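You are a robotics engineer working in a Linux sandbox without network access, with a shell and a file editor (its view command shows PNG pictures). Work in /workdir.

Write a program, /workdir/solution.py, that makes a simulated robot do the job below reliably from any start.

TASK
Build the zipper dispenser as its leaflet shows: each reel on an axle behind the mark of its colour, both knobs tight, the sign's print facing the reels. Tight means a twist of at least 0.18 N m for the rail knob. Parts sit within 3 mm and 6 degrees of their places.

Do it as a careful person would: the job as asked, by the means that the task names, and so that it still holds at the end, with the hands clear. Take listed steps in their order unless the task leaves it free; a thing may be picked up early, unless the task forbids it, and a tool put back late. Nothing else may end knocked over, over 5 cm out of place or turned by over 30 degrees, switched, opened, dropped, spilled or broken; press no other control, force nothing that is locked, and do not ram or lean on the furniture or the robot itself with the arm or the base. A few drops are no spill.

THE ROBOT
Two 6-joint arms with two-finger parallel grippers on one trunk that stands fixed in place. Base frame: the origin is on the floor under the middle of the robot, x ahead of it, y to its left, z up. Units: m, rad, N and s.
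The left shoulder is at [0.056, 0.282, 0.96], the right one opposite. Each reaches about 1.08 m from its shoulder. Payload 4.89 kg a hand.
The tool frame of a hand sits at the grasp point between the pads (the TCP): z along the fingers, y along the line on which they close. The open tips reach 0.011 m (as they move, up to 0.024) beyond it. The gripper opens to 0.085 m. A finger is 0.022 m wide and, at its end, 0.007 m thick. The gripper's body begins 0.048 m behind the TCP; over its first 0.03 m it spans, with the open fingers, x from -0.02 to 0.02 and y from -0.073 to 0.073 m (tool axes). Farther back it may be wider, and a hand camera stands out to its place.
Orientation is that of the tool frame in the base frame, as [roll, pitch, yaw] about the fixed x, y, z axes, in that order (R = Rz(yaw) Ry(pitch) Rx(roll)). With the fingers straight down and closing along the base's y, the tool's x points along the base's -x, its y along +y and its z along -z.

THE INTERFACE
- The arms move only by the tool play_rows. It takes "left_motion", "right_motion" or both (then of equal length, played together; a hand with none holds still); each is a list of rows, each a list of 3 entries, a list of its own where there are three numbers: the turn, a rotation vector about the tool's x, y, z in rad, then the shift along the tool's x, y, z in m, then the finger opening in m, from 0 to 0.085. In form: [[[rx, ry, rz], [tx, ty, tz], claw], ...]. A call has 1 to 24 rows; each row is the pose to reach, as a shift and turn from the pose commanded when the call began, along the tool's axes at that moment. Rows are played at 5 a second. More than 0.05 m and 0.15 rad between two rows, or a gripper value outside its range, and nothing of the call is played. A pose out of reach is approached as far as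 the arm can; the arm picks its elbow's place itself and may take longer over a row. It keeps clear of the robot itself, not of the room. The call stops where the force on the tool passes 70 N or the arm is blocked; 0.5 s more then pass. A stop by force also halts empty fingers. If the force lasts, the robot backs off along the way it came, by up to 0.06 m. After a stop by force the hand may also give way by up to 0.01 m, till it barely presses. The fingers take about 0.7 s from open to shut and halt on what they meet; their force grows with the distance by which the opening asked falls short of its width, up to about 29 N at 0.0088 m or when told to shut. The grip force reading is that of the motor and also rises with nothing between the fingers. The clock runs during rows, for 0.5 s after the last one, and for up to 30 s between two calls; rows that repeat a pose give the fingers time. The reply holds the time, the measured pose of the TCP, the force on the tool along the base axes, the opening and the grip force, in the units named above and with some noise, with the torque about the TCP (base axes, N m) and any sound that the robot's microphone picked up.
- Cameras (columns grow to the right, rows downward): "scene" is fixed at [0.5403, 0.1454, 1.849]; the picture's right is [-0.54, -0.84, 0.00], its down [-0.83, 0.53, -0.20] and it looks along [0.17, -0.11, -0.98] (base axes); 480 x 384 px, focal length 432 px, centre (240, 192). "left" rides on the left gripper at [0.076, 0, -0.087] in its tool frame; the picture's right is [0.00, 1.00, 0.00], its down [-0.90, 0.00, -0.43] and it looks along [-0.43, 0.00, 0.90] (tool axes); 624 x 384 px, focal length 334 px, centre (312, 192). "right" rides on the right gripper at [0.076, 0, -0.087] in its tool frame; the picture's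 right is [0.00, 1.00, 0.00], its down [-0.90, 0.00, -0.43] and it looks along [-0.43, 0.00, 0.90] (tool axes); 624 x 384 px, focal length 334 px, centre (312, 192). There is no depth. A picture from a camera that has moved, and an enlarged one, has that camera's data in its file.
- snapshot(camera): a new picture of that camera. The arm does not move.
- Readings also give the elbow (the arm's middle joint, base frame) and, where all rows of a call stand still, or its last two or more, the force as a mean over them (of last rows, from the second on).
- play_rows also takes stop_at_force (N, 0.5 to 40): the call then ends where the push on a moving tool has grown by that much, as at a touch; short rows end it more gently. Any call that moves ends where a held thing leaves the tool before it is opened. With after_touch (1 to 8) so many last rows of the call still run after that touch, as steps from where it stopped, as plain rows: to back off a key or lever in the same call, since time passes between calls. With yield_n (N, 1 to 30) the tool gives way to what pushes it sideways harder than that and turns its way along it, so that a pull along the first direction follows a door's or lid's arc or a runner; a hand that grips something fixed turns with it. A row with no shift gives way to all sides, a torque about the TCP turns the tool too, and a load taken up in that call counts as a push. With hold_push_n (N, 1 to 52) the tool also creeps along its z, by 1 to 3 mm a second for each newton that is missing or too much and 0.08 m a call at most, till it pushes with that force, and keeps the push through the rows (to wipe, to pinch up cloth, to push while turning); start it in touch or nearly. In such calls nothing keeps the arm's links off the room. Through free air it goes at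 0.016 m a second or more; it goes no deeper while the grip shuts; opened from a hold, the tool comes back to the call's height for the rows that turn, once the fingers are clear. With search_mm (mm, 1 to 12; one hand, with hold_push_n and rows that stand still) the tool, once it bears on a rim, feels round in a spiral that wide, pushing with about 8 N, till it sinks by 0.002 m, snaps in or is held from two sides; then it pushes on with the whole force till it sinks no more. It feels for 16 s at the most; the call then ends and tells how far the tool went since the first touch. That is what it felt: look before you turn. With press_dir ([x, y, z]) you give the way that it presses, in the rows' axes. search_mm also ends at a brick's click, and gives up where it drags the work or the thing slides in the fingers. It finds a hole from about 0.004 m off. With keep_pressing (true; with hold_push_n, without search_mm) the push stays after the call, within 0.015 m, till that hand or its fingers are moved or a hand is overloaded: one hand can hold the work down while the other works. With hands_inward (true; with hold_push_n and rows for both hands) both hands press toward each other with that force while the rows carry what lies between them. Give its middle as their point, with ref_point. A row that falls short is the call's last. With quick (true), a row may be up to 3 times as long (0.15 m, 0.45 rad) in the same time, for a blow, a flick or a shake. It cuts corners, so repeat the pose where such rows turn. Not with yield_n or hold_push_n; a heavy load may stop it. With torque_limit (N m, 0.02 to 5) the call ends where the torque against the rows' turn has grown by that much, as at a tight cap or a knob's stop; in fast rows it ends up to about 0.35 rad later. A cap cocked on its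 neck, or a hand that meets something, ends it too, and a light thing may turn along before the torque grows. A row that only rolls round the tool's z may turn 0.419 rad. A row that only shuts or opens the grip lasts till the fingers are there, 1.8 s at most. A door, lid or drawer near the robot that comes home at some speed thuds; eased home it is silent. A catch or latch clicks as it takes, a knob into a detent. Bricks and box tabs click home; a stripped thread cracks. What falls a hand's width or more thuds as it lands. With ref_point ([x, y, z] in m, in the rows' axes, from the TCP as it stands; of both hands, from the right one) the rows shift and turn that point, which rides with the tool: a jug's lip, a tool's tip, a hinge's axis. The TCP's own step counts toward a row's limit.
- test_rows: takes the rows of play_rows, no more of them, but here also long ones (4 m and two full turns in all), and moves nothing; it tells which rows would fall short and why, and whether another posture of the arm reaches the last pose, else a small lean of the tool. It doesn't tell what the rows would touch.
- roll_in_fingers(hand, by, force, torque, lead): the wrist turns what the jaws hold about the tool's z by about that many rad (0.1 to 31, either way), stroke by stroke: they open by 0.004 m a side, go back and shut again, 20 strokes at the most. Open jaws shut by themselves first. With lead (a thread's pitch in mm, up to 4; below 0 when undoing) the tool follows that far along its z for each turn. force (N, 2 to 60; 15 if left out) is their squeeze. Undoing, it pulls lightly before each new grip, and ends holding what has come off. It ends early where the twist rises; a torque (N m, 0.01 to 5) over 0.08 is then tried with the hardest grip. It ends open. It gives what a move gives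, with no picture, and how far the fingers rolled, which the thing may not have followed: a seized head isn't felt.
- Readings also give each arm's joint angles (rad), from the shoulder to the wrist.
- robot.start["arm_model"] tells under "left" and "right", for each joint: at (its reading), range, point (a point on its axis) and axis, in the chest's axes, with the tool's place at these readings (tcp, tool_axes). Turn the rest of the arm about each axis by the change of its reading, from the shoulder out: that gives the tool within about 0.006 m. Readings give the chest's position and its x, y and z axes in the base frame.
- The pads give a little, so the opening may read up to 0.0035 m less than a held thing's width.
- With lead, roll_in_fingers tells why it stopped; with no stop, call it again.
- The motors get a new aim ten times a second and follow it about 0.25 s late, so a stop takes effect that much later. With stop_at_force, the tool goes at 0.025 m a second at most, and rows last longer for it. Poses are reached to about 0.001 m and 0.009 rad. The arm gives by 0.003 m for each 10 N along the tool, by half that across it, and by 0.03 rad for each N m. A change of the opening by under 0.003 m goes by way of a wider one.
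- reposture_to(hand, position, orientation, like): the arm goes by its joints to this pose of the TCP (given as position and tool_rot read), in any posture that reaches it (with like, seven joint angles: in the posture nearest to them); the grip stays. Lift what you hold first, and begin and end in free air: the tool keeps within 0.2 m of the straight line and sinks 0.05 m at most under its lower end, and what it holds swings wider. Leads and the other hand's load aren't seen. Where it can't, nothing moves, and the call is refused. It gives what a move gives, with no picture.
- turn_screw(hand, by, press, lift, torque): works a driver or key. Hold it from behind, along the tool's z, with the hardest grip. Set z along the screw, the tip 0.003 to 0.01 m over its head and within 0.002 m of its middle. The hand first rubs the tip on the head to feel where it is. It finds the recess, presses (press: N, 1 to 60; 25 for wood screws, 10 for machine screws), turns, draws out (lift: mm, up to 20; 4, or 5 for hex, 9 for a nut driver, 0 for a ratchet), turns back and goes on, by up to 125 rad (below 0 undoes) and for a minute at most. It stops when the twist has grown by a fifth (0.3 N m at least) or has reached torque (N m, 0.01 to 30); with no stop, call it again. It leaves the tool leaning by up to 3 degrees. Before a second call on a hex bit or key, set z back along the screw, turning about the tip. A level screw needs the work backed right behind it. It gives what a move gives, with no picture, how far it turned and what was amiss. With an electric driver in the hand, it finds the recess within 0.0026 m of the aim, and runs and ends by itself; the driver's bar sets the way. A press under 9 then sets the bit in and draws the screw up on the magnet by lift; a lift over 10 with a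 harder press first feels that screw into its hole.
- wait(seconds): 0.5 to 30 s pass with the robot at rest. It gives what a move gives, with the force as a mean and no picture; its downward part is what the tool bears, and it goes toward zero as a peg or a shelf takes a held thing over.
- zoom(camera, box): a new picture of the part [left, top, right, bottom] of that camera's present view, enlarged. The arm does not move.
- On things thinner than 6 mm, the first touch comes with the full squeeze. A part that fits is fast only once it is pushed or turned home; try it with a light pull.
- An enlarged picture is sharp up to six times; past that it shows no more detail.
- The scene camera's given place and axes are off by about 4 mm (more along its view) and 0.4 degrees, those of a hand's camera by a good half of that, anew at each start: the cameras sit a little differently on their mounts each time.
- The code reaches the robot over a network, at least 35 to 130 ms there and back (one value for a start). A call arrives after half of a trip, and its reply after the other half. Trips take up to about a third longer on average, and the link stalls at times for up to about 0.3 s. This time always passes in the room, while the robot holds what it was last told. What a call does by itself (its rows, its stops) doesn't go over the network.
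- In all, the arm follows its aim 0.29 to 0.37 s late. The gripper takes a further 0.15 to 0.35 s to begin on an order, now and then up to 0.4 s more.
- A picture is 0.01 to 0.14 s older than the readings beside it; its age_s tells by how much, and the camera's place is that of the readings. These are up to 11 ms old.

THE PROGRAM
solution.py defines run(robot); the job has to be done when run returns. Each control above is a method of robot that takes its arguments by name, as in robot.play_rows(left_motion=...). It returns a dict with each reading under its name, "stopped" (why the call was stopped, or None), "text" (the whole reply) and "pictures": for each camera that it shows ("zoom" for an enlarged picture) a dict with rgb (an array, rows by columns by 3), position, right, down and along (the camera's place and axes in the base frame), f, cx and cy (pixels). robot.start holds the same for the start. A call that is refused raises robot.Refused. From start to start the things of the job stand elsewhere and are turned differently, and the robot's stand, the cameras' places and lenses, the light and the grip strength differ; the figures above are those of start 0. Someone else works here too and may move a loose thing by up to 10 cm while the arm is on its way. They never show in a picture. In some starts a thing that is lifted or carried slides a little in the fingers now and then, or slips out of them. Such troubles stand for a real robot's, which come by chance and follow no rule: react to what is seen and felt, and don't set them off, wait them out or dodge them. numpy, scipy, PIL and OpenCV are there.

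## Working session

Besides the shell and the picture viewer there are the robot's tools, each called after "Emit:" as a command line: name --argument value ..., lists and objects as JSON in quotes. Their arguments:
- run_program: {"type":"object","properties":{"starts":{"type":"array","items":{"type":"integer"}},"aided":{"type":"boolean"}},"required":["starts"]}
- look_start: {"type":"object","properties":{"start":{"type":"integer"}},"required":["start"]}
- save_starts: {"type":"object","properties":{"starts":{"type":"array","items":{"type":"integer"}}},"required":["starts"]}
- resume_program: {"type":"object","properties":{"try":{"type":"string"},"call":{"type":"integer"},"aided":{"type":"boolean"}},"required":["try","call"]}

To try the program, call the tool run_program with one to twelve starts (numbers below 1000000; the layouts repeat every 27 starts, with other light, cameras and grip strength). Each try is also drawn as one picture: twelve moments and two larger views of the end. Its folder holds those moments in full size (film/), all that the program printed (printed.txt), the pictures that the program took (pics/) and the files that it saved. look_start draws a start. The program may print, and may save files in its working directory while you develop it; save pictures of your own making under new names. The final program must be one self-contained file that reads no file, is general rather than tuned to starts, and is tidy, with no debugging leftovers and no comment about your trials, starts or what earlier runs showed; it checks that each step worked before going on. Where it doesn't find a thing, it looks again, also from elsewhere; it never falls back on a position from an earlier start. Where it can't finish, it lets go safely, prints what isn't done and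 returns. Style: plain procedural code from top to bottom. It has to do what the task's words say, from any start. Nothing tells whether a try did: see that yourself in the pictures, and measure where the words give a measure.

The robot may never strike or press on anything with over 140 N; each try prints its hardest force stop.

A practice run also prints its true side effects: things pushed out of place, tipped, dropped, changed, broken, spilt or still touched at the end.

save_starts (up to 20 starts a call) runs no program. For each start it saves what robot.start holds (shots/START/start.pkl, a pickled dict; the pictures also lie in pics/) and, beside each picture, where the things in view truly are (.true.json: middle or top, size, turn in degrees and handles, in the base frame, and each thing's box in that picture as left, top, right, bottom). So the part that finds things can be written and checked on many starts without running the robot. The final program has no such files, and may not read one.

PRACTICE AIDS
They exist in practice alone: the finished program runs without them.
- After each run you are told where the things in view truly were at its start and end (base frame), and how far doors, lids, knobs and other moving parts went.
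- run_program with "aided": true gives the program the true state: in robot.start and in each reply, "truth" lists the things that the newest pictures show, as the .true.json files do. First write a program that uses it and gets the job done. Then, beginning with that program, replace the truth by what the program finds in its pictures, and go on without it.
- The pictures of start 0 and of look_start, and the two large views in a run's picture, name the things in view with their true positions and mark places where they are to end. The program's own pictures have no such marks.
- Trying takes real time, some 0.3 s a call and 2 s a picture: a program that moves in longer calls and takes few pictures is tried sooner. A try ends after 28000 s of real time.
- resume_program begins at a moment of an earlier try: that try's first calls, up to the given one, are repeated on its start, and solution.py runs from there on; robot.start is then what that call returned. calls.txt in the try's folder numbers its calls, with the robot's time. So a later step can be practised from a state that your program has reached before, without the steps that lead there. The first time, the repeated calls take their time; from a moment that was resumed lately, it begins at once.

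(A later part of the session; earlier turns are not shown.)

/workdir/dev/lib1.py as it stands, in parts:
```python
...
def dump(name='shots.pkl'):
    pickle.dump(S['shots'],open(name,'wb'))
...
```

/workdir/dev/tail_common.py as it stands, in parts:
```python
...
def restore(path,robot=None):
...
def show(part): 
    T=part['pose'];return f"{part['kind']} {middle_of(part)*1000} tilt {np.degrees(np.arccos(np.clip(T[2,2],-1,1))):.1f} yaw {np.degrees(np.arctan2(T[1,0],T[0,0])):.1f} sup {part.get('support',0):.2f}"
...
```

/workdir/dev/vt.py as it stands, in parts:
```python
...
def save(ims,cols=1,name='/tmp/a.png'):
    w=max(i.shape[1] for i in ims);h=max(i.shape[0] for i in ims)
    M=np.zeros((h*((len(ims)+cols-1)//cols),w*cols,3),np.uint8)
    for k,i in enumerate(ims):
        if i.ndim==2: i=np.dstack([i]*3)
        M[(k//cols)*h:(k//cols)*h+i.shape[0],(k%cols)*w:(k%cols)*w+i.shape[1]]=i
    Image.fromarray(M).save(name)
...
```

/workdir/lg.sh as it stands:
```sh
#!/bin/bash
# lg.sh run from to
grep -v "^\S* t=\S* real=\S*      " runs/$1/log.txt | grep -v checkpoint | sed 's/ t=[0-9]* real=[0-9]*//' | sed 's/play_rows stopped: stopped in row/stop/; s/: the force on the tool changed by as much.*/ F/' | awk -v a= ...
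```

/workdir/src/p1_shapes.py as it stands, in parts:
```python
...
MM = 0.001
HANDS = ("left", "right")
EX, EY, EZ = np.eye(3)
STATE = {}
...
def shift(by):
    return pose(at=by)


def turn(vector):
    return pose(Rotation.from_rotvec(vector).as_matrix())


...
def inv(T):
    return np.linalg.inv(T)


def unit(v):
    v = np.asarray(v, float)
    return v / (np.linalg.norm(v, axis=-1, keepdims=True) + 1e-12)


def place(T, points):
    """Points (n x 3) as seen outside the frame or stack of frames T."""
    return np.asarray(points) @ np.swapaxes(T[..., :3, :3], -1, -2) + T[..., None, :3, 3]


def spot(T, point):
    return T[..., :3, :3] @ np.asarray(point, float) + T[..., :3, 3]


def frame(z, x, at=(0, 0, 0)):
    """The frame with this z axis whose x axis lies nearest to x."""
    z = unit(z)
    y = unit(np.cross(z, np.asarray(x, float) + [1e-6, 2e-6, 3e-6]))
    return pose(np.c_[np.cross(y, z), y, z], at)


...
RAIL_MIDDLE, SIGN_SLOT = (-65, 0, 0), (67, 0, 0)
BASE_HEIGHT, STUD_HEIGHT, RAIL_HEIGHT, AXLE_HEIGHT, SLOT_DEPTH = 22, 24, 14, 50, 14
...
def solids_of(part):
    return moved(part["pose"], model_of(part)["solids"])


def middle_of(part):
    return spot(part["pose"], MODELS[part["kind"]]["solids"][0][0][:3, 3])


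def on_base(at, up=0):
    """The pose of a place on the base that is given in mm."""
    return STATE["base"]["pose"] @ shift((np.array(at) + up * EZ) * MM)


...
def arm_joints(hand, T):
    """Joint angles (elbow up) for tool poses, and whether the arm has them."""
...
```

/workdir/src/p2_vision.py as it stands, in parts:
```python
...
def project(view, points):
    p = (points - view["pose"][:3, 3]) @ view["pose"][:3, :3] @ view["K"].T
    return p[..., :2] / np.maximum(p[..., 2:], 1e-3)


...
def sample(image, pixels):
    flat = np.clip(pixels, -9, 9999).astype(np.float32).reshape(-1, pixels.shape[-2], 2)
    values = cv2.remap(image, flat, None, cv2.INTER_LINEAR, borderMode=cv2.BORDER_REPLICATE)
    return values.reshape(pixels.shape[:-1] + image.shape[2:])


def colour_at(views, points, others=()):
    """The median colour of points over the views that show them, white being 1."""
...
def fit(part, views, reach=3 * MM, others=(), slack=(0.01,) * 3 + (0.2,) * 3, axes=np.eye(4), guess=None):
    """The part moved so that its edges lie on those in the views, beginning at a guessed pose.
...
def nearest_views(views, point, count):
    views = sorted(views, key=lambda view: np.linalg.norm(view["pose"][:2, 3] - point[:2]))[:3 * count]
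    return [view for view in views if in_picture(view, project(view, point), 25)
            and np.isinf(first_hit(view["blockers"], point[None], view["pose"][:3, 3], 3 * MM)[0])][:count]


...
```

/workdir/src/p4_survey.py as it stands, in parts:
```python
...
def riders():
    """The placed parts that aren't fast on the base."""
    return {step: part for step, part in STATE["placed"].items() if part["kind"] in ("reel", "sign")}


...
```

View /tmp/a.png

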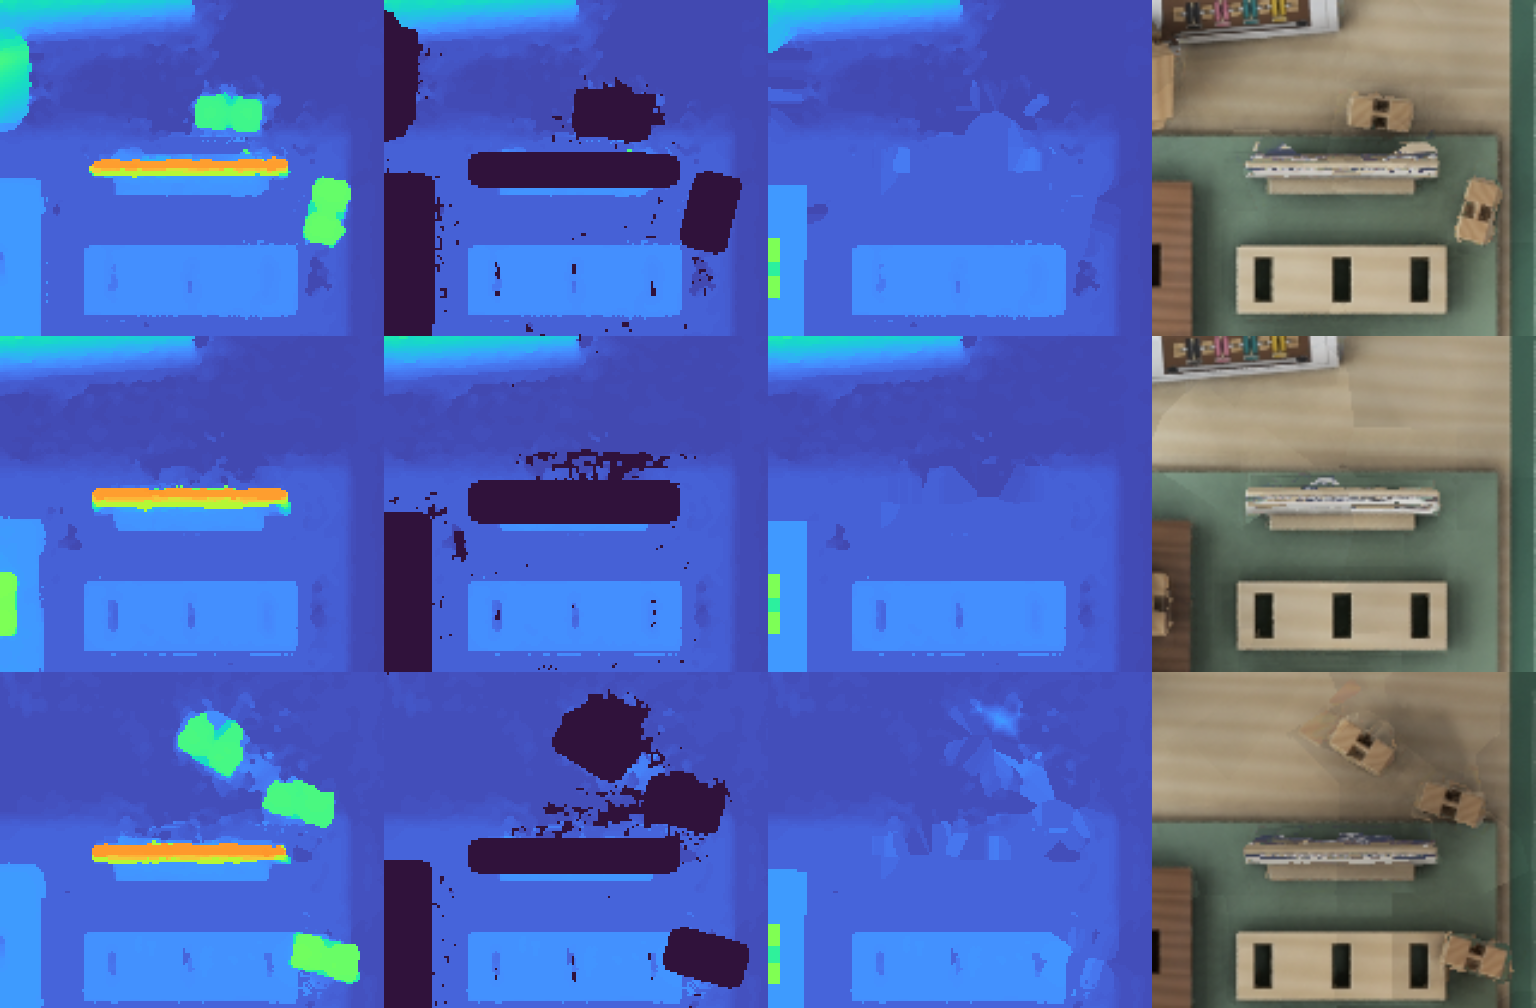

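```bash
cd /workdir; cat > /tmp/t.py <<'EOF'
exec(open('/workdir/dev/vt.py').read())
ims=[]
for ck in ('runs/019_start6/ck_778_clear_hands.pkl','runs/019_start1/ck_800_clear_hands.pkl'):
    restore(ck)
    sign=[p for p in STATE['parts'] if p['kind']=='sign'][0]
    if STATE['held']: sign['pose']=sign['home']
    print(show(sign))
    band = np.array([(-3, y, z) for y in range(-72, 73, 12) for z in (110, 125, 144)]) * MM
    middle = shift(0.075 * EZ)
    poses = [sign["pose"] @ middle @ turn(np.pi * axis) @ inv(middle) for axis in (0 * EZ, EX, EY, EZ)]
    for views in (sign['views'],nearest_views(STATE["map"]["views"], middle_of(sign), 12)):
        print(len(views))
        for T in poses: print('  ',T[:3,0],T[:3,2],colour_at(views, place(T, band), solids_of(sign)))
    ims+=[v['rgb'] for v in sign['views'][:2]]
save(ims,2)
EOF
python3 /tmp/t.py
```

```text
sign [ 897.4 -198.1  826.7] tilt 174.1 yaw -0.1 sup 0.80
2
   [ 1.  -0.  -0.1] [-0.1  0.  -1. ] [0.7 0.7 0.6]
   [ 1.  -0.  -0.1] [ 0.1 -0.   1. ] [0.2 0.3 0.4]
   [-1.   0.   0.1] [ 0.1 -0.   1. ] [0.6 0.6 0.5]
   [-1.   0.   0.1] [-0.1  0.  -1. ] [0.5 0.4 0.4]
12
   [ 1.  -0.  -0.1] [-0.1  0.  -1. ] [0.8 0.8 0.7]
   [ 1.  -0.  -0.1] [ 0.1 -0.   1. ] [0.7 0.6 0.6]
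   [-1.   0.   0.1] [ 0.1 -0.   1. ] [0.7 0.6 0.5]
   [-1.   0.   0.1] [-0.1  0.  -1. ] [0.4 0.4 0.3]
sign [ 946.2 -297.3  827.1] tilt 5.8 yaw -0.1 sup 0.80
2
   [ 1.  -0.  -0.1] [ 0.1 -0.   1. ] [0.2 0.3 0.4]
   [ 1.  -0.  -0.1] [-0.1  0.  -1. ] [0.6 0.6 0.6]
   [-1.   0.   0.1] [-0.1  0.  -1. ] [nan nan nan]
   [-1.   0.   0.1] [ 0.1 -0.   1. ] [nan nan nan]
12
   [ 1.  -0.  -0.1] [ 0.1 -0.   1. ] [0.6 0.6 0.5]
   [ 1.  -0.  -0.1] [-0.1  0.  -1. ] [0.7 0.7 0.6]
   [-1.   0.   0.1] [-0.1  0.  -1. ] [0.4 0.3 0.3]
   [-1.   0.   0.1] [ 0.1 -0.   1. ] [0.5 0.5 0.4]
```

View /tmp/a.png

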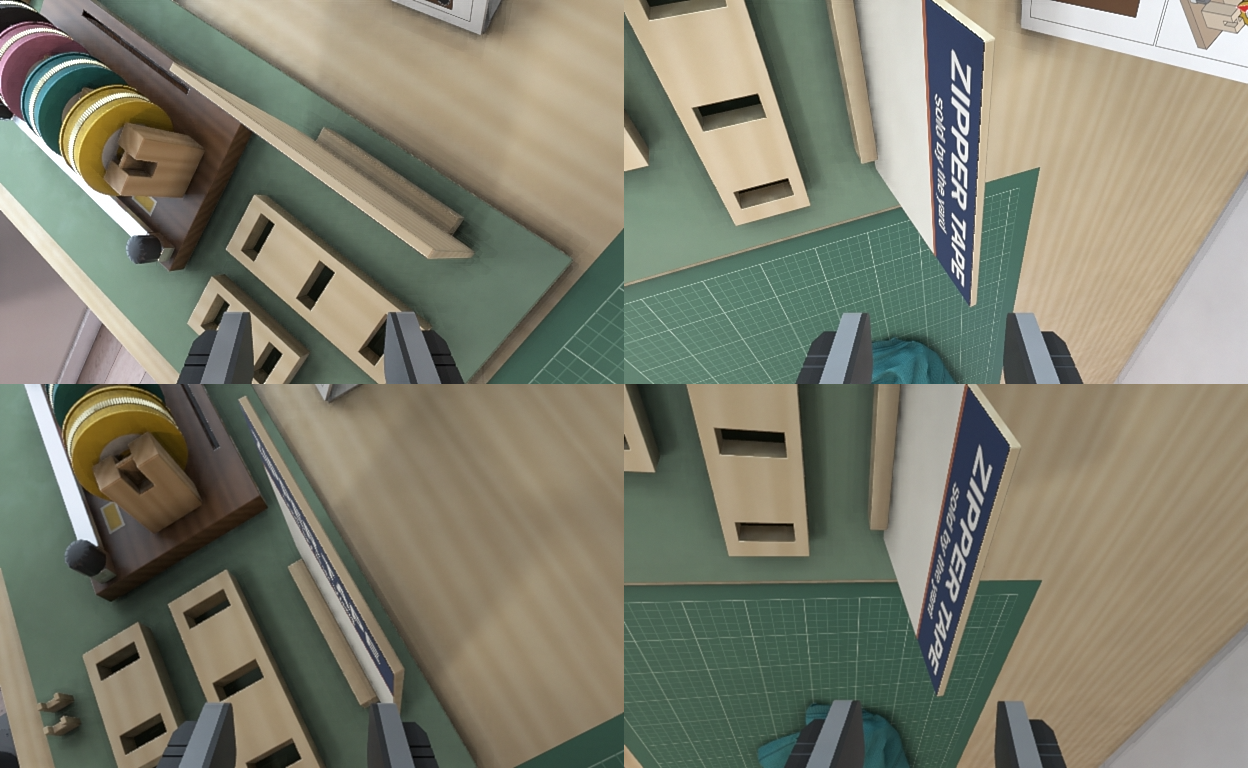

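```bash
cd /workdir; python3 mont.py 2>&1 | head -5; cat mont.py; ls runs/019_start1/o07[89]* runs/019_start1/o08[01]*
```

```text
Traceback (most recent call last):
  File "/workdir/mont.py", line 12, in <module>
    mont(sys.argv[4:],sys.argv[1],int(sys.argv[2]),float(sys.argv[3]))
                      ~~~~~~~~^^^
IndexError: list index out of range
import sys
from PIL import Image
def mont(files,out,cols=2,scale=1.0):
    ims=[Image.open(f).convert('RGB') for f in files]
    ims=[i.resize((int(i.width*scale),int(i.height*scale)),Image.LANCZOS) for i in ims]
    w=max(i.width for i in ims);h=max(i.height for i in ims)
    rows=(len(ims)+cols-1)//cols
    M=Image.new('RGB',(w*cols,h*rows))
    for k,i in enumerate(ims): M.paste(i,((k%cols)*w,(k//cols)*h))
    M.save(out)
if __name__=='__main__':
    mont(sys.argv[4:],sys.argv[1],int(sys.argv[2]),float(sys.argv[3]))
runs/019_start1/o0781_is_seated_reel.jpg
runs/019_start1/o0786_inspect_sign.jpg
runs/019_start1/o0789_take_hold_sign.jpg
runs/019_start1/o0794_check_grip_sign.jpg
runs/019_start1/o0799_check_grip_sign.jpg
runs/019_start1/o0810_inspect_sign.jpg
```

```bash
cd /workdir; python3 mont.py /tmp/a.png 1 0.8 runs/019_start1/o0789_take_hold_sign.jpg runs/019_start1/o0794_check_grip_sign.jpg runs/019_start1/o0799_check_grip_sign.jpg runs/019_start1/o0810_inspect_sign.jpg
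```

```text
(no output)
```

View /tmp/a.png

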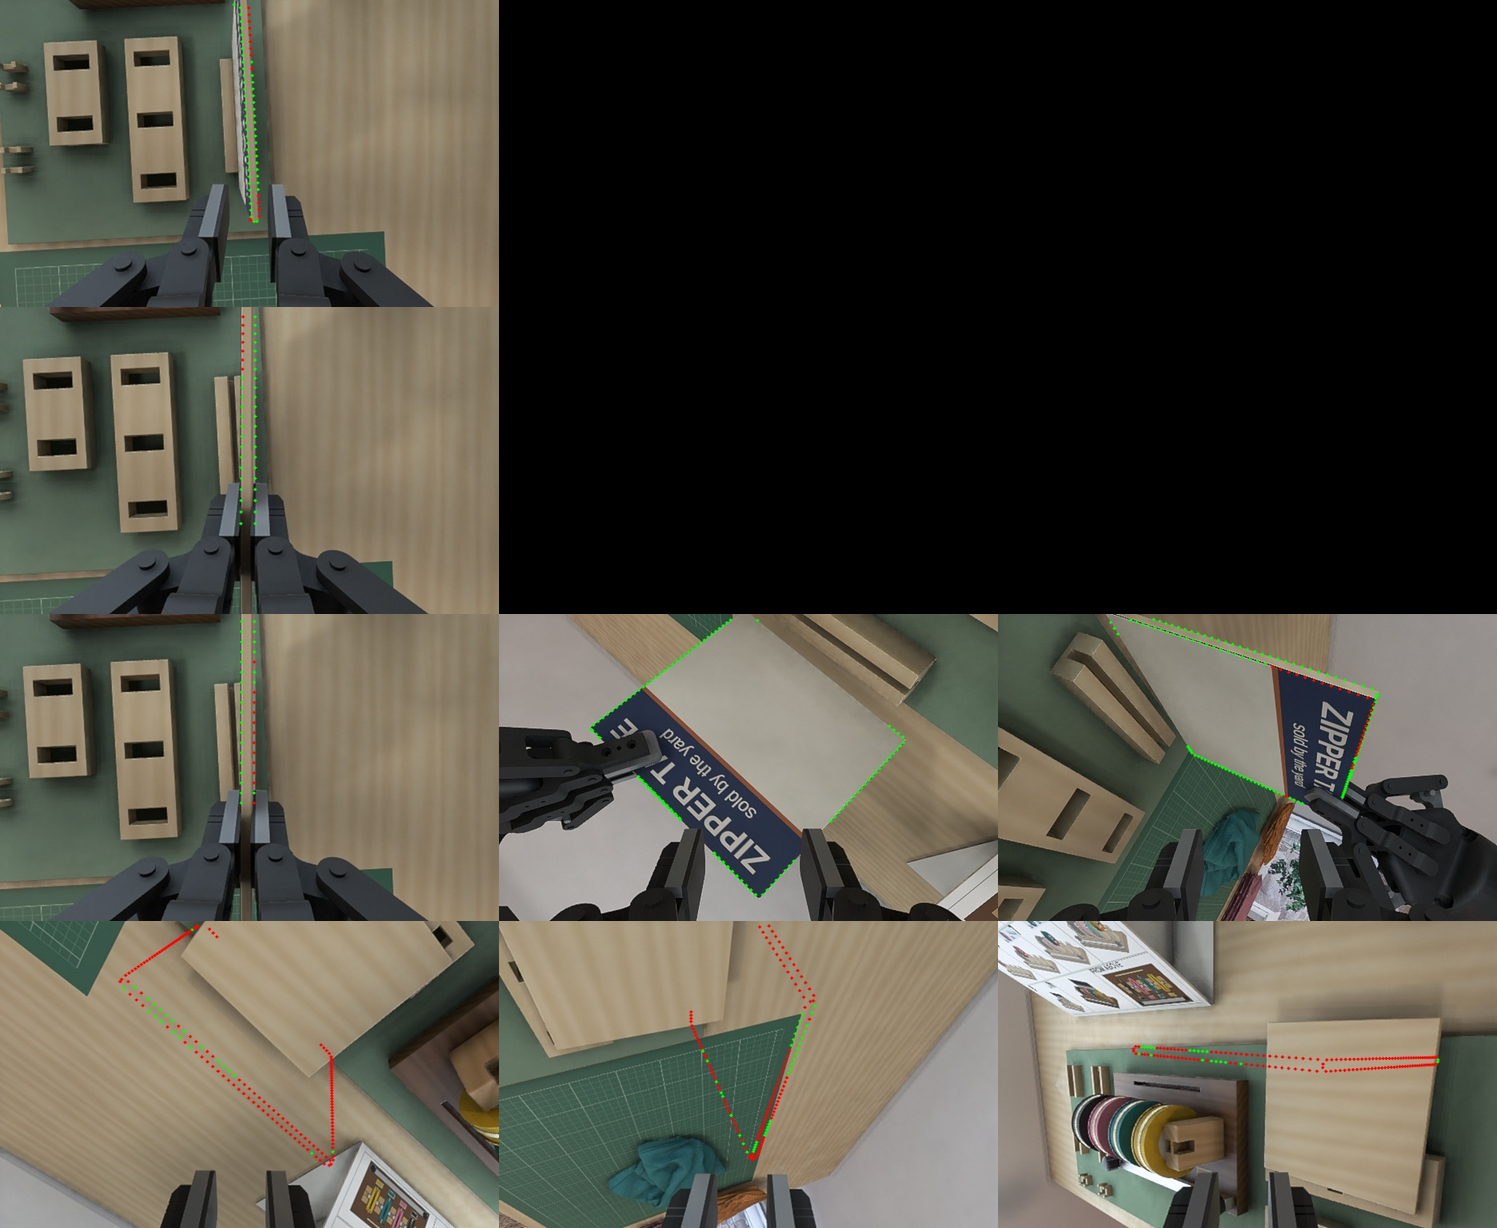

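```bash
cd /workdir; cat > /tmp/t.py <<'EOF'
exec(open('/workdir/dev/vt.py').read())
restore('runs/019_start1/ck_800_clear_hands.pkl')
sign=STATE['held']['right'];home=sign['home'];print(show(dict(sign,pose=home)),STATE['base']['pose'][:3,3])
goal=on_base(SIGN_SLOT,-SLOT_DEPTH)
np.set_printoptions(precision=2)
for hand in HANDS:
 for side in (1,-1):
  for y in (-60,0,60):
    row=[]
    for deg in range(-90,91,15):
        z=spot(turn(np.radians(deg)*EX),-EZ);G=frame(z,np.cross(side*EX,z),np.array([0,y,135])*MM-0.007*z)
        es=[]
        for T in (home@G,home@turn(-0.1*EY)@G,home@turn(-0.2*EY)@G,goal@G):
            q,ok=arm_joints(hand,T);es.append('%2d'%(q[2]*100) if ok else ' -')
        row.append('/'.join(es))
    if any(c.isdigit() for c in ''.join(row)): print(hand,side,'%3d'%y,' | '.join(row))
EOF
python3 /tmp/t.py; cat shots/*/pics/*scene.true.json 2>/dev/null | head -c 600; ls shots | tr '\n' ' '
```

```text
sign [ 946.2 -297.3  827.1] tilt 5.8 yaw -0.1 sup 0.80 [ 0.9 -0.   0.8]
left 1 -60  -/ -/ -/ - |  -/ -/ -/ - |  -/ -/ -/37 |  -/ -/ -/ - |  -/ -/ -/ - |  -/ -/ -/ - |  -/ -/ -/ - |  -/ -/ -/ - |  -/ -/ -/ - |  -/ -/ -/ - |  -/ -/ -/ - |  -/ -/ -/ - |  -/ -/ -/ -
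left 1   0  -/ -/ -/ - |  -/ -/ -/ - |  -/ -/ -/57 |  -/ -/ -/42 |  -/ -/ -/ - |  -/ -/ -/ - |  -/ -/ -/ - |  -/ -/ -/ - |  -/ -/ -/ - |  -/ -/ -/ - |  -/ -/ -/ - |  -/ -/ -/ - |  -/ -/ -/ -
left 1  60  -/ -/ -/ - |  -/ -/ -/ - |  -/ -/ -/68 |  -/ -/ -/57 |  -/ -/ -/38 |  -/ -/ -/ - |  -/ -/ -/ - |  -/ -/ -/ - |  -/ -/ -/ - |  -/ -/ -/ - |  -/ -/ -/ - |  -/ -/ -/ - |  -/ -/ -/ -
left -1 -60  -/ -/ -/ - |  -/ -/ -/ - |  -/ -/ -/37 |  -/ -/ -/ - |  -/ -/ -/ - |  -/ -/ -/ - |  -/ -/ -/ - |  -/ -/ -/ - |  -/ -/ -/ - |  -/ -/ -/ - |  -/ -/ -/ - |  -/ -/ -/ - |  -/ -/ -/ -
left -1   0  -/ -/ -/ - |  -/ -/ -/ - |  -/ -/ -/57 |  -/ -/ -/42 |  -/ -/ -/ - |  -/ -/ -/ - |  -/ -/ -/ - |  -/ -/ -/ - |  -/ -/ -/ - |  -/ -/ -/ - |  -/ -/ -/ - |  -/ -/ -/ - |  -/ -/ -/ -
left -1  60  -/ -/ -/ - |  -/ -/ -/ - |  -/ -/ -/68 |  -/ -/ -/57 |  -/ -/ -/38 |  -/ -/ -/ - |  -/ -/ -/ - |  -/ -/ -/ - |  -/ -/ -/ - |  -/ -/ -/ - |  -/ -/ -/ - |  -/ -/ -/ - |  -/ -/ -/ -
right 1 -60  -/ -/ -/ - |  -/ -/ -/ - |  -/ -/49/ - |  -/25/61/ - |  -/37/70/ - |  -/45/76/ - |  -/50/80/ - |  -/53/82/31 |  -/54/81/55 |  -/51/77/69 |  -/40/67/77 |  -/ -/33/ - |  -/ -/ -/ -
right 1   0  -/ -/ -/ - |  -/ -/ -/ - |  -/ -/ -/ - |  -/ -/43/ - |  -/ -/58/ - |  -/31/69/ - |  -/43/76/ - |  -/52/81/ - |  -/57/83/38 |  -/58/82/59 |  -/54/76/70 |  -/27/54/ - |  -/ -/ -/ -
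right 1  60  -/ -/ -/ - |  -/ -/ -/ - |  -/ -/ -/ - |  -/ -/ -/ - |  -/ -/38/ - |  -/ -/57/ - |  -/30/69/ - |  -/46/77/ - |  -/56/82/ - | 20/61/84/42 | 29/61/82/57 |  -/ -/ -/ - |  -/ -/ -/ -
right -1 -60  -/ -/ -/ - |  -/ -/ -/ - |  -/ -/49/ - |  -/25/61/ - |  -/37/70/ - |  -/45/76/ - |  -/50/80/ - |  -/53/82/31 |  -/54/81/55 |  -/51/77/69 |  -/40/67/77 |  -/ -/33/ - |  -/ -/ -/ -
right -1   0  -/ -/ -/ - |  -/ -/ -/ - |  -/ -/ -/ - |  -/ -/43/ - |  -/ -/58/ - |  -/31/69/ - |  -/43/76/ - |  -/52/81/ - |  -/57/83/38 |  -/58/82/59 |  -/54/76/70 |  -/27/54/ - |  -/ -/ -/ -
right -1  60  -/ -/ -/ - |  -/ -/ -/ - |  -/ -/ -/ - |  -/ -/ -/ - |  -/ -/38/ - |  -/ -/57/ - |  -/30/69/ - |  -/46/77/ - |  -/56/82/ - | 20/61/84/42 | 29/61/82/57 |  -/ -/ -/ - |  -/ -/ -/ -
{"time_s": 0.0, "things": [{"name": "slotted upright", "centre": [0.724, -0.367, 0.781], "size": [0.024, 0.05, 0.082], "yaw": 57.0, "tilt": 0, "foot_top_z": [0.74, 0.822], "box": [358, 97, 375, 124]}, {"name": "slotted upright", "centre": [0.813, -0.349, 0.781], "size": [0.024, 0.05, 0.082], "yaw": 94.0, "tilt": 0, "foot_top_z": [0.74, 0.822], "box": [329, 73, 353, 102]}, {"name": "slotted upright", "centre": [0.938, -0.091, 0.781], "size": [0.024, 0.05, 0.082], "yaw": -18.0, "tilt": 0, "foot_top_z": [0.74, 0.822], "box": [222, 88, 243, 110]}, {"name": "slotted upright", "centre": [0.608, 0.050 1 10 11 2 3 4 5 6 7 8 9 
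```

```bash
cd /workdir; ./lg.sh 019_start5 600 780 210 | grep -v "refit follow"; ./lg.sh 019_start5 930 965 210 | grep -v "refit follow"
```

```text
[602]     stop 22 (left hand) F
[602]   push left -0.6 [0.3 0.4 0.8] [ 30. -20. -20.]
[604]   let go left
[606]  refit is_seated reel sup 0.79 moved [-1.   0.9  1.2] [ 0.2  1.1 -0. ] l 0.76 [ 0.4 -1.6  0. ] r 0.84 [ 0.  -1.3 -0.1]
[606] ===== fit_reel ((-42, -28, 0),)
[611] inspect True reel [743.8 418.6 790. ] tilt 90.2 yaw 0.1 sup 0.81 cpu 0.8
[615] inspect True axle [652.  319.  766.8] tilt 89.6 yaw 179.9 sup 0.67 cpu 2.1
[615]   plan_move cost 0.87 cpu 0
[615] plan left cost 0.87 w 12  z pick [-12.7  -0.7 -99.2] z place [  -0.     0.4 -100. ] tcp in part [  0.  -19.1  29. ] to [743.8 418.6 790. ] skew 0
[619]  refit take_hold axle sup 0.72 moved [ 0.7 -0.9 -0.5] [-0.1 -0.  -0.1]
[622]  picked, width 12.1 force [-1.  -0.7  0.4]
[624]  fingers check_grip axle  n 51 sup 0.68 w 12.1 moved [0.  0.2 0.2] [-0.   0.1  0.1] off square 0.1 cpu 0
[624] TROUBLE there is no way for the axle
[624] ===== clear_hands ()
[627]  fingers check_grip axle  n 52 sup 0.67 w 12.1 moved [ 1.1 -0.2  0.5] [0.  0.1 0.1] off square 0.1 cpu 0
[631]     stop 7 (left hand) F
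[631]   push left -0.5 [-0.4 -0.7  0.6] [ 0. 10. 30.]
[633]   let go left
[639] inspect True axle [650.7 318.1 768.8] tilt 89.9 yaw -179.5 sup 0.79 cpu 1.3
[639] ===== fit_reel ((-42, -28, 0),)
[643] inspect True reel [741.1 419.  783.9] tilt 90.0 yaw 0.4 sup 0.74 cpu 0.5
[643]   axle_in None
[647] inspect True axle [651.1 318.2 770.2] tilt 89.9 yaw -179.5 sup 0.74 cpu 0.5
[647]   plan_move cost 0.48 cpu 0
[647] plan left cost 0.48 w 12  z pick [ -8.7  17.1 -98.1] z place [ -0.1  17.4 -98.5] tcp in part [ -0.  -18.8  32.3] to [741.1 419.  783.9] skew 0
[651]  refit take_hold axle sup 0.73 moved [ 1.4  2.  -0.8] [ 0. -0.  0.]
[654]  picked, width 11.4 force [ 0.9 -0.3  1.8]
[656]  fingers check_grip axle  n 47 sup 0.60 w 11.4 moved [-1.3 -0.6 -0. ] [ 0.  -0.1 -0. ] off square 0.3 cpu 0
[658]  fingers check_grip axle SLIPPED n 47 sup 0.50 w 11.4 moved [-2.8 -1.   5.1] [ 0.   4.2 -0. ] off square 4.1 cpu 0
[662]  fingers check_grip axle SLIPPED n 123 sup 0.69 w 11.4 moved [-2.5 -0.9  3.8] [-0.   1.5  0.2] off square 1.3 cpu 1
[669]  fingers take_aim axle SLIPPED n 84 sup 0.81 w 11.4 moved [-0.8  0.   1.9] [ 0.  -0.2 -0. ] off square 1.1 l 0.28 [0. 0. 0.] r 0.62 [-0.7 -0.2 -2.1] cpu 0
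[672]     stop 8 (left hand) F
[672]   push left 37.6 [ 0.8  0.7 -0.2] [  0. -10. -30.]
[676]  fingers take_aim axle  n 75 sup 0.69 w 11.4 moved [ 0.6 -0.  -0.6] [-0.   0.3  0. ] off square 1.4 l 0.29 [0. 0. 0.] r 0.55 [-1.   0.6 -1.8] cpu 0
[679]     stop 8 (left hand) F
[679]   push left 36.8 [-0.2 -0.9  0.7] [-50.  30.  20.]
[683]  fingers take_aim axle  n 83 sup 0.67 w 11.4 moved [-0.6  0.1 -1.3] [-0.   0.4  0.1] off square 1.7 l 0.27 [0. 0. 0.] r 0.54 [ 0.1 -0.1 -0.7] cpu 0
[686]     stop 8 (left hand) F
[686]   push left 37.7 [-0.5  0.5 -0.8] [ 20.   0. -10.]
[690]  fingers take_aim axle  n 77 sup 0.67 w 11.4 moved [ 0.1  0.1 -0.2] [-0.   0.4  0.1] off square 2.1 l 0.34 [0. 0. 0.] r 0.54 [-0.1 -0.3 -0.7] cpu 0
[693]     stop 7 (left hand) F
[693]   push left 37.6 [ 0.7 -0.4 -0.2] [20. 10. 20.]
[694] TROUBLE the axle doesn't go in
[694] ===== clear_hands ()
[699]  fingers check_grip axle SLIPPED n 52 sup 0.64 w 11.4 moved [-4.7 -0.2 17. ] [ -0.  -26.8  -0.1] off square 24.7 cpu 1
[704]  fingers check_grip axle  n 140 sup 0.67 w 11.4 moved [-0.5 -0.  -0.4] [ 0.   1.  -0.1] off square 3.1 cpu 1
[710]     stop 11 (left hand) F
[710] TROUBLE the axle isn't in the fingers
[712]   let go left
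[717] inspect True axle [651.5 320.9 766.3] tilt 90.5 yaw 11.2 sup 0.69 cpu 1.8
[717] ===== fit_reel ((-42, -28, 0),)
[721] inspect True reel [739.2 418.8 781.6] tilt 89.9 yaw 0.8 sup 0.75 cpu 1.9
[721]   axle_in None
[727] inspect True axle [ 647.2 -232.4  766.5] tilt 90.1 yaw -0.0 sup 0.71 cpu 0.8
[727]   plan_move cost 0.93 cpu 0
[727] plan left cost 0.93 w 12  z pick [  0.  -17.3 -98.5] z place [ -0.2  17.2 -98.5] tcp in part [ -0.  -18.8  32.3] to [739.2 418.8 781.6] skew 0
[732]  refit take_hold axle sup 0.77 moved [0.1 0.2 0.2] [-0. -0.  0.]
[735]  picked, width 11.799999999999999 force [-3.5  0.6  0.5]
[737]  fingers check_grip axle SLIPPED n 50 sup 0.69 w 11.8 moved [-3.4 -0.8  9. ] [-0.2 -7.1  0.5] off square 7.1 cpu 1
[742]  fingers check_grip axle SLIPPED n 150 sup 0.80 w 11.8 moved [0.1 0.1 0.2] [-0.2 -0.3  1.3] off square 1.2 cpu 0
[746]  fingers check_grip axle  n 52 sup 0.57 w 11.6 moved [-0.5 -0.  -0.1] [-0.  -0.1  0.1] off square 1.3 cpu 0
[752]  fingers take_aim axle  n 88 sup 0.82 w 11.6 moved [ 0.8 -0.2  0.4] [-0.   0.1  0.1] off square 1.3 l 0.66 [-0.3 -0.1 -0. ] r 0.19 [0. 0. 0.] cpu 0
[755]     stop 8 (left hand) F
[755]   push left 35.8 [ 0.1  0.2 -0.2] [-50.   0. -10.]
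[759]  fingers take_aim axle  n 88 sup 0.78 w 11.6 moved [-0.3 -0.3 -0.1] [ 0.   0.5 -0.1] off square 1.2 l 0.70 [ 0.1  0.3 -0. ] r 0.19 [0. 0. 0.] cpu 1
[762]     stop 9 (left hand) F
[762]   push left 35.3 [-0.2 -0.3  0.1] [ 10. -50. -20.]
[766]  fingers take_aim axle  n 88 sup 0.83 w 11.6 moved [-0.   0.1  0. ] [ 0.   0.3 -0.1] off square 1.2 l 0.58 [0.1 0.4 0. ] r 0.18 [0. 0. 0.] cpu 0
[769]     stop 9 (left hand) F
[769]   push left 35.2 [ 1.1 -0.9  0.2] [ 10. -10.  10.]
[773]  fingers take_aim axle  n 88 sup 0.80 w 11.6 moved [-0.2  0.   0.2] [ 0.   0.5 -0. ] off square 1.5 l 0.52 [0.1 0.7 0. ] r 0.17 [0. 0. 0.] cpu 0
[776]     stop 10 (left hand) F
[776]   push left 34.7 [ 0.5 -0.7  0.2] [-30.  30. -30.]
[777] TROUBLE the axle doesn't go in
[777] ===== clear_hands ()
[931]  refit is_seated reel sup 0.70 moved [-2.4 -0.3 -0.6] [-0.1  0.1  0. ]
[931]  refit is_seated reel sup 0.58 moved [ 1.3  1.4 -0.6] [-0.2  0.   0. ]
[931] survey 66 cpu 85
[931] ===== fit_reel ((-42, -28, 0),)
[935] inspect True reel [743.8 417.6 790.7] tilt 90.0 yaw 0.1 sup 0.90 cpu 0.8
[935]   axle_in None
[942] inspect True axle [651.7 321.4 767.1] tilt 90.5 yaw -179.8 sup 0.66 cpu 3.9
[942]   plan_move cost 0.53 cpu 0
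[942] plan left cost 0.53 w 12  z pick [ 17.8 -18.2 -96.7] z place [ -0.   17.4 -98.5] tcp in part [ -0.  -18.8  32.3] to [743.8 417.6 790.7] skew 0
[946]  refit take_hold axle sup 0.70 moved [ 0.1 -0.9 -0.2] [ 0.  -0.  -0.2]
[949]  picked, width 12.0 force [-0.8  0.1 -0.2]
[951]  fingers check_grip axle  n 49 sup 0.45 w 12.0 moved [-0.8 -0.5 -0.2] [0. 0. 0.] off square 0.2 cpu 1
[954]  fingers check_grip axle SLIPPED n 53 sup 0.58 w 12.0 moved [-3.7 -0.2 17. ] [  0.1 -12.6   0.1] off square 12.6 cpu 1
[959]  fingers check_grip axle  n 138 sup 0.60 w 12.0 moved [0.  0.4 0.8] [-0.  -0.1  0. ] off square 0.2 cpu 2
[960] TROUBLE the right arm stopped on its way: out of reach
[960] ===== clear_hands ()
[961] TROUBLE the right arm stopped on its way: out of reach
[964]   let go left
```

```bash
cd /workdir; python3 mont.py /tmp/a.png 1 1 runs/019_start5/o0611_inspect_reel.jpg runs/019_start5/o0643_inspect_reel.jpg runs/019_start5/o0676_take_aim_axle.jpg  runs/019_start0/o0567_check_grip_reel.jpg
```

```text
(no output)
```

View /tmp/a.png

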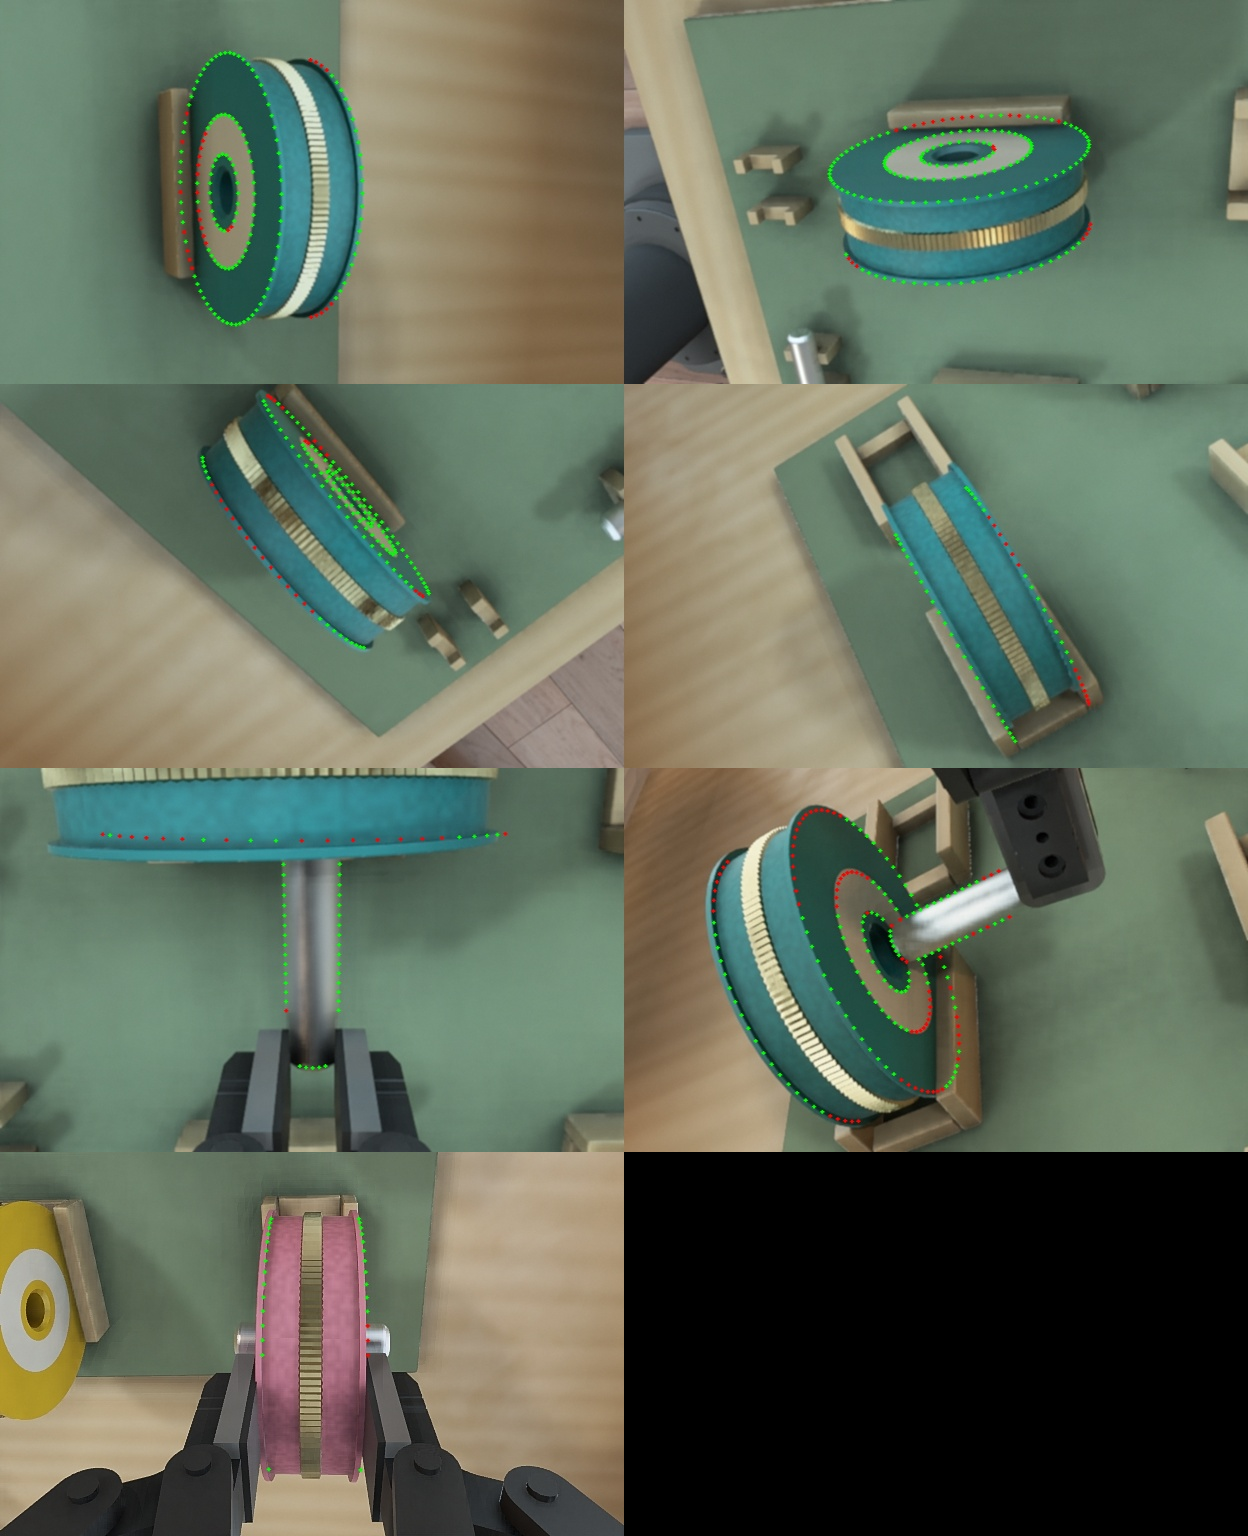

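```bash
cd /workdir; cat > /tmp/t.py <<'EOF'
exec(open('/workdir/dev/vt.py').read())
data=[]
for s in (0,1,2,6):
    ck=sorted(glob.glob(f'runs/019_start{s}/ck_*_sign.pkl'),key=lambda f:int(f.split('ck_')[1].split('_')[0]))[0]
    restore(ck)
    for p in riders().values():
        r=fit(dict(p,pose=p['home']),p['views'],2*MM,(),(0.002,)*3+(0.02,)*3)
        for v in p['views']:
            q=fit(r,[dict(v,slack=1e-5)],1.5*MM,(),(0.0007,)*3+(0.002,)*3)
            c=abs(unit(v['pose'][:3,3]-q['pose'][:3,3])@q['pose'][:3,2])
            print(s,show(q),'%.2f'%c)
            if q['support']>0.7: data.append((q['pose'],v))
pickle.dump([(T,{k:x for k,x in v.items()}) for T,v in data],open('/tmp/reels.pkl','wb'))
rs=np.arange(37,44,0.1);zs=np.arange(0,14,0.1)
acc=np.zeros((len(rs),len(zs)));cnt=acc*0
for T,v in data:
    eye=spot(inv(T),v['pose'][:3,3]);a0=np.arctan2(eye[1],eye[0])
    g=v['tones'].astype(np.float32);G=np.sqrt((cv2.Sobel(g,cv2.CV_32F,1,0)**2+cv2.Sobel(g,cv2.CV_32F,0,1)**2).sum(-1))
    G=np.minimum(G,150)**0.5
    for a in a0+np.linspace(-1.2,1.2,25):
      for sg in (1,-1):
        R,Z=np.meshgrid(rs,zs,indexing='ij')
        P=np.stack([R*np.cos(a),R*np.sin(a),sg*Z],-1)*MM
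        acc+=sample(G,project(v,place(T,P.reshape(-1,3)).reshape(P.shape)))
im=cv2.applyColorMap(((acc-acc.min())/np.ptp(acc)*255).astype(np.uint8),cv2.COLORMAP_TURBO)[::-1,:,::-1]
save([cv2.resize(im,None,fx=7,fy=7)])
m=(acc==ndimage.maximum_filter(acc,9))
for i,j in np.argwhere(m): print(rs[i],zs[j],acc[i,j]/acc.max())
EOF
python3 /tmp/t.py
```

```text
0 reel [744.2 297.1 791.3] tilt 89.9 yaw -0.0 sup 0.88 0.39
0 reel [744.3 297.4 791. ] tilt 89.9 yaw -0.0 sup 0.81 0.60
0 reel [859.  417.2 791.7] tilt 89.9 yaw -0.9 sup 0.85 0.42
0 reel [858.8 417.5 791.4] tilt 89.9 yaw -0.9 sup 0.78 0.33
0 reel [744.2 417.1 791.5] tilt 89.9 yaw -0.5 sup 0.85 0.42
0 reel [744.3 417.4 791.3] tilt 89.9 yaw -0.6 sup 0.85 0.47
0 reel [862.3 297.3 791.8] tilt 90.0 yaw -0.1 sup 0.82 0.46
0 reel [862.4 296.7 791.5] tilt 90.0 yaw -0.0 sup 0.84 0.61
1 reel [789.8 196.5 791.2] tilt 89.9 yaw -0.0 sup 0.84 0.38
1 reel [789.5 196.5 791.3] tilt 89.9 yaw -0.0 sup 0.81 0.65
1 reel [911.8 317.7 791.6] tilt 89.9 yaw 0.0 sup 0.86 0.30
1 reel [911.8 317.9 791.7] tilt 89.9 yaw 0.0 sup 0.81 0.42
1 reel [794.1 318.1 791.4] tilt 90.0 yaw -0.0 sup 0.85 0.40
1 reel [794.1 318.2 791.7] tilt 90.0 yaw -0.0 sup 0.79 0.33
1 reel [911.6 197.3 791.4] tilt 89.9 yaw 0.3 sup 0.81 0.38
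1 reel [911.6 197.8 791.7] tilt 90.0 yaw 0.3 sup 0.77 0.64
2 reel [744.3 296.4 791.8] tilt 89.9 yaw -0.1 sup 0.87 0.39
2 reel [744.1 296.2 791.8] tilt 89.9 yaw -0.1 sup 0.81 0.65
2 reel [861.9 415.7 791.8] tilt 90.1 yaw -0.2 sup 0.83 0.42
2 reel [861.9 416.6 792. ] tilt 90.1 yaw -0.3 sup 0.80 0.33
2 reel [741.5 416.8 791. ] tilt 90.1 yaw 0.1 sup 0.80 0.42
2 reel [741.2 416.9 791.4] tilt 90.1 yaw 0.1 sup 0.83 0.47
2 reel [862.2 296.6 792.4] tilt 90.3 yaw -0.6 sup 0.77 0.47
2 reel [862.  296.1 791.7] tilt 90.3 yaw -0.6 sup 0.83 0.61
6 reel [744.1 298.7 790.3] tilt 89.9 yaw -0.5 sup 0.86 0.38
6 reel [744.8 298.3 790.3] tilt 89.9 yaw -0.5 sup 0.81 0.65
6 reel [863.2 419.  791.1] tilt 89.9 yaw -0.0 sup 0.84 0.42
6 reel [862.9 419.2 790.9] tilt 89.9 yaw -0.1 sup 0.80 0.34
6 reel [745.  419.4 790.9] tilt 89.8 yaw -0.1 sup 0.82 0.42
6 reel [745.5 418.8 791.2] tilt 89.8 yaw -0.1 sup 0.83 0.47
6 reel [863.1 298.7 790.8] tilt 89.9 yaw 0.1 sup 0.82 0.46
6 reel [863.  298.5 790.3] tilt 90.0 yaw 0.1 sup 0.86 0.61
37.0 4.9 0.5220107747185778
37.0 6.6000000000000005 0.46744800687150784
37.0 7.800000000000001 0.470194195268174
37.60000000000001 0.0 0.871898917781787
39.90000000000004 11.600000000000001 0.8180062324122352
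40.900000000000055 2.5 1.0
41.20000000000006 12.3 0.8813874048582868
41.90000000000007 12.9 0.9351201446697749
42.00000000000007 11.5 0.8469251525384184
43.000000000000085 8.0 0.592560615346338
43.20000000000009 0.0 0.764539673420167
43.9000000000001 6.9 0.6062661981534504
```

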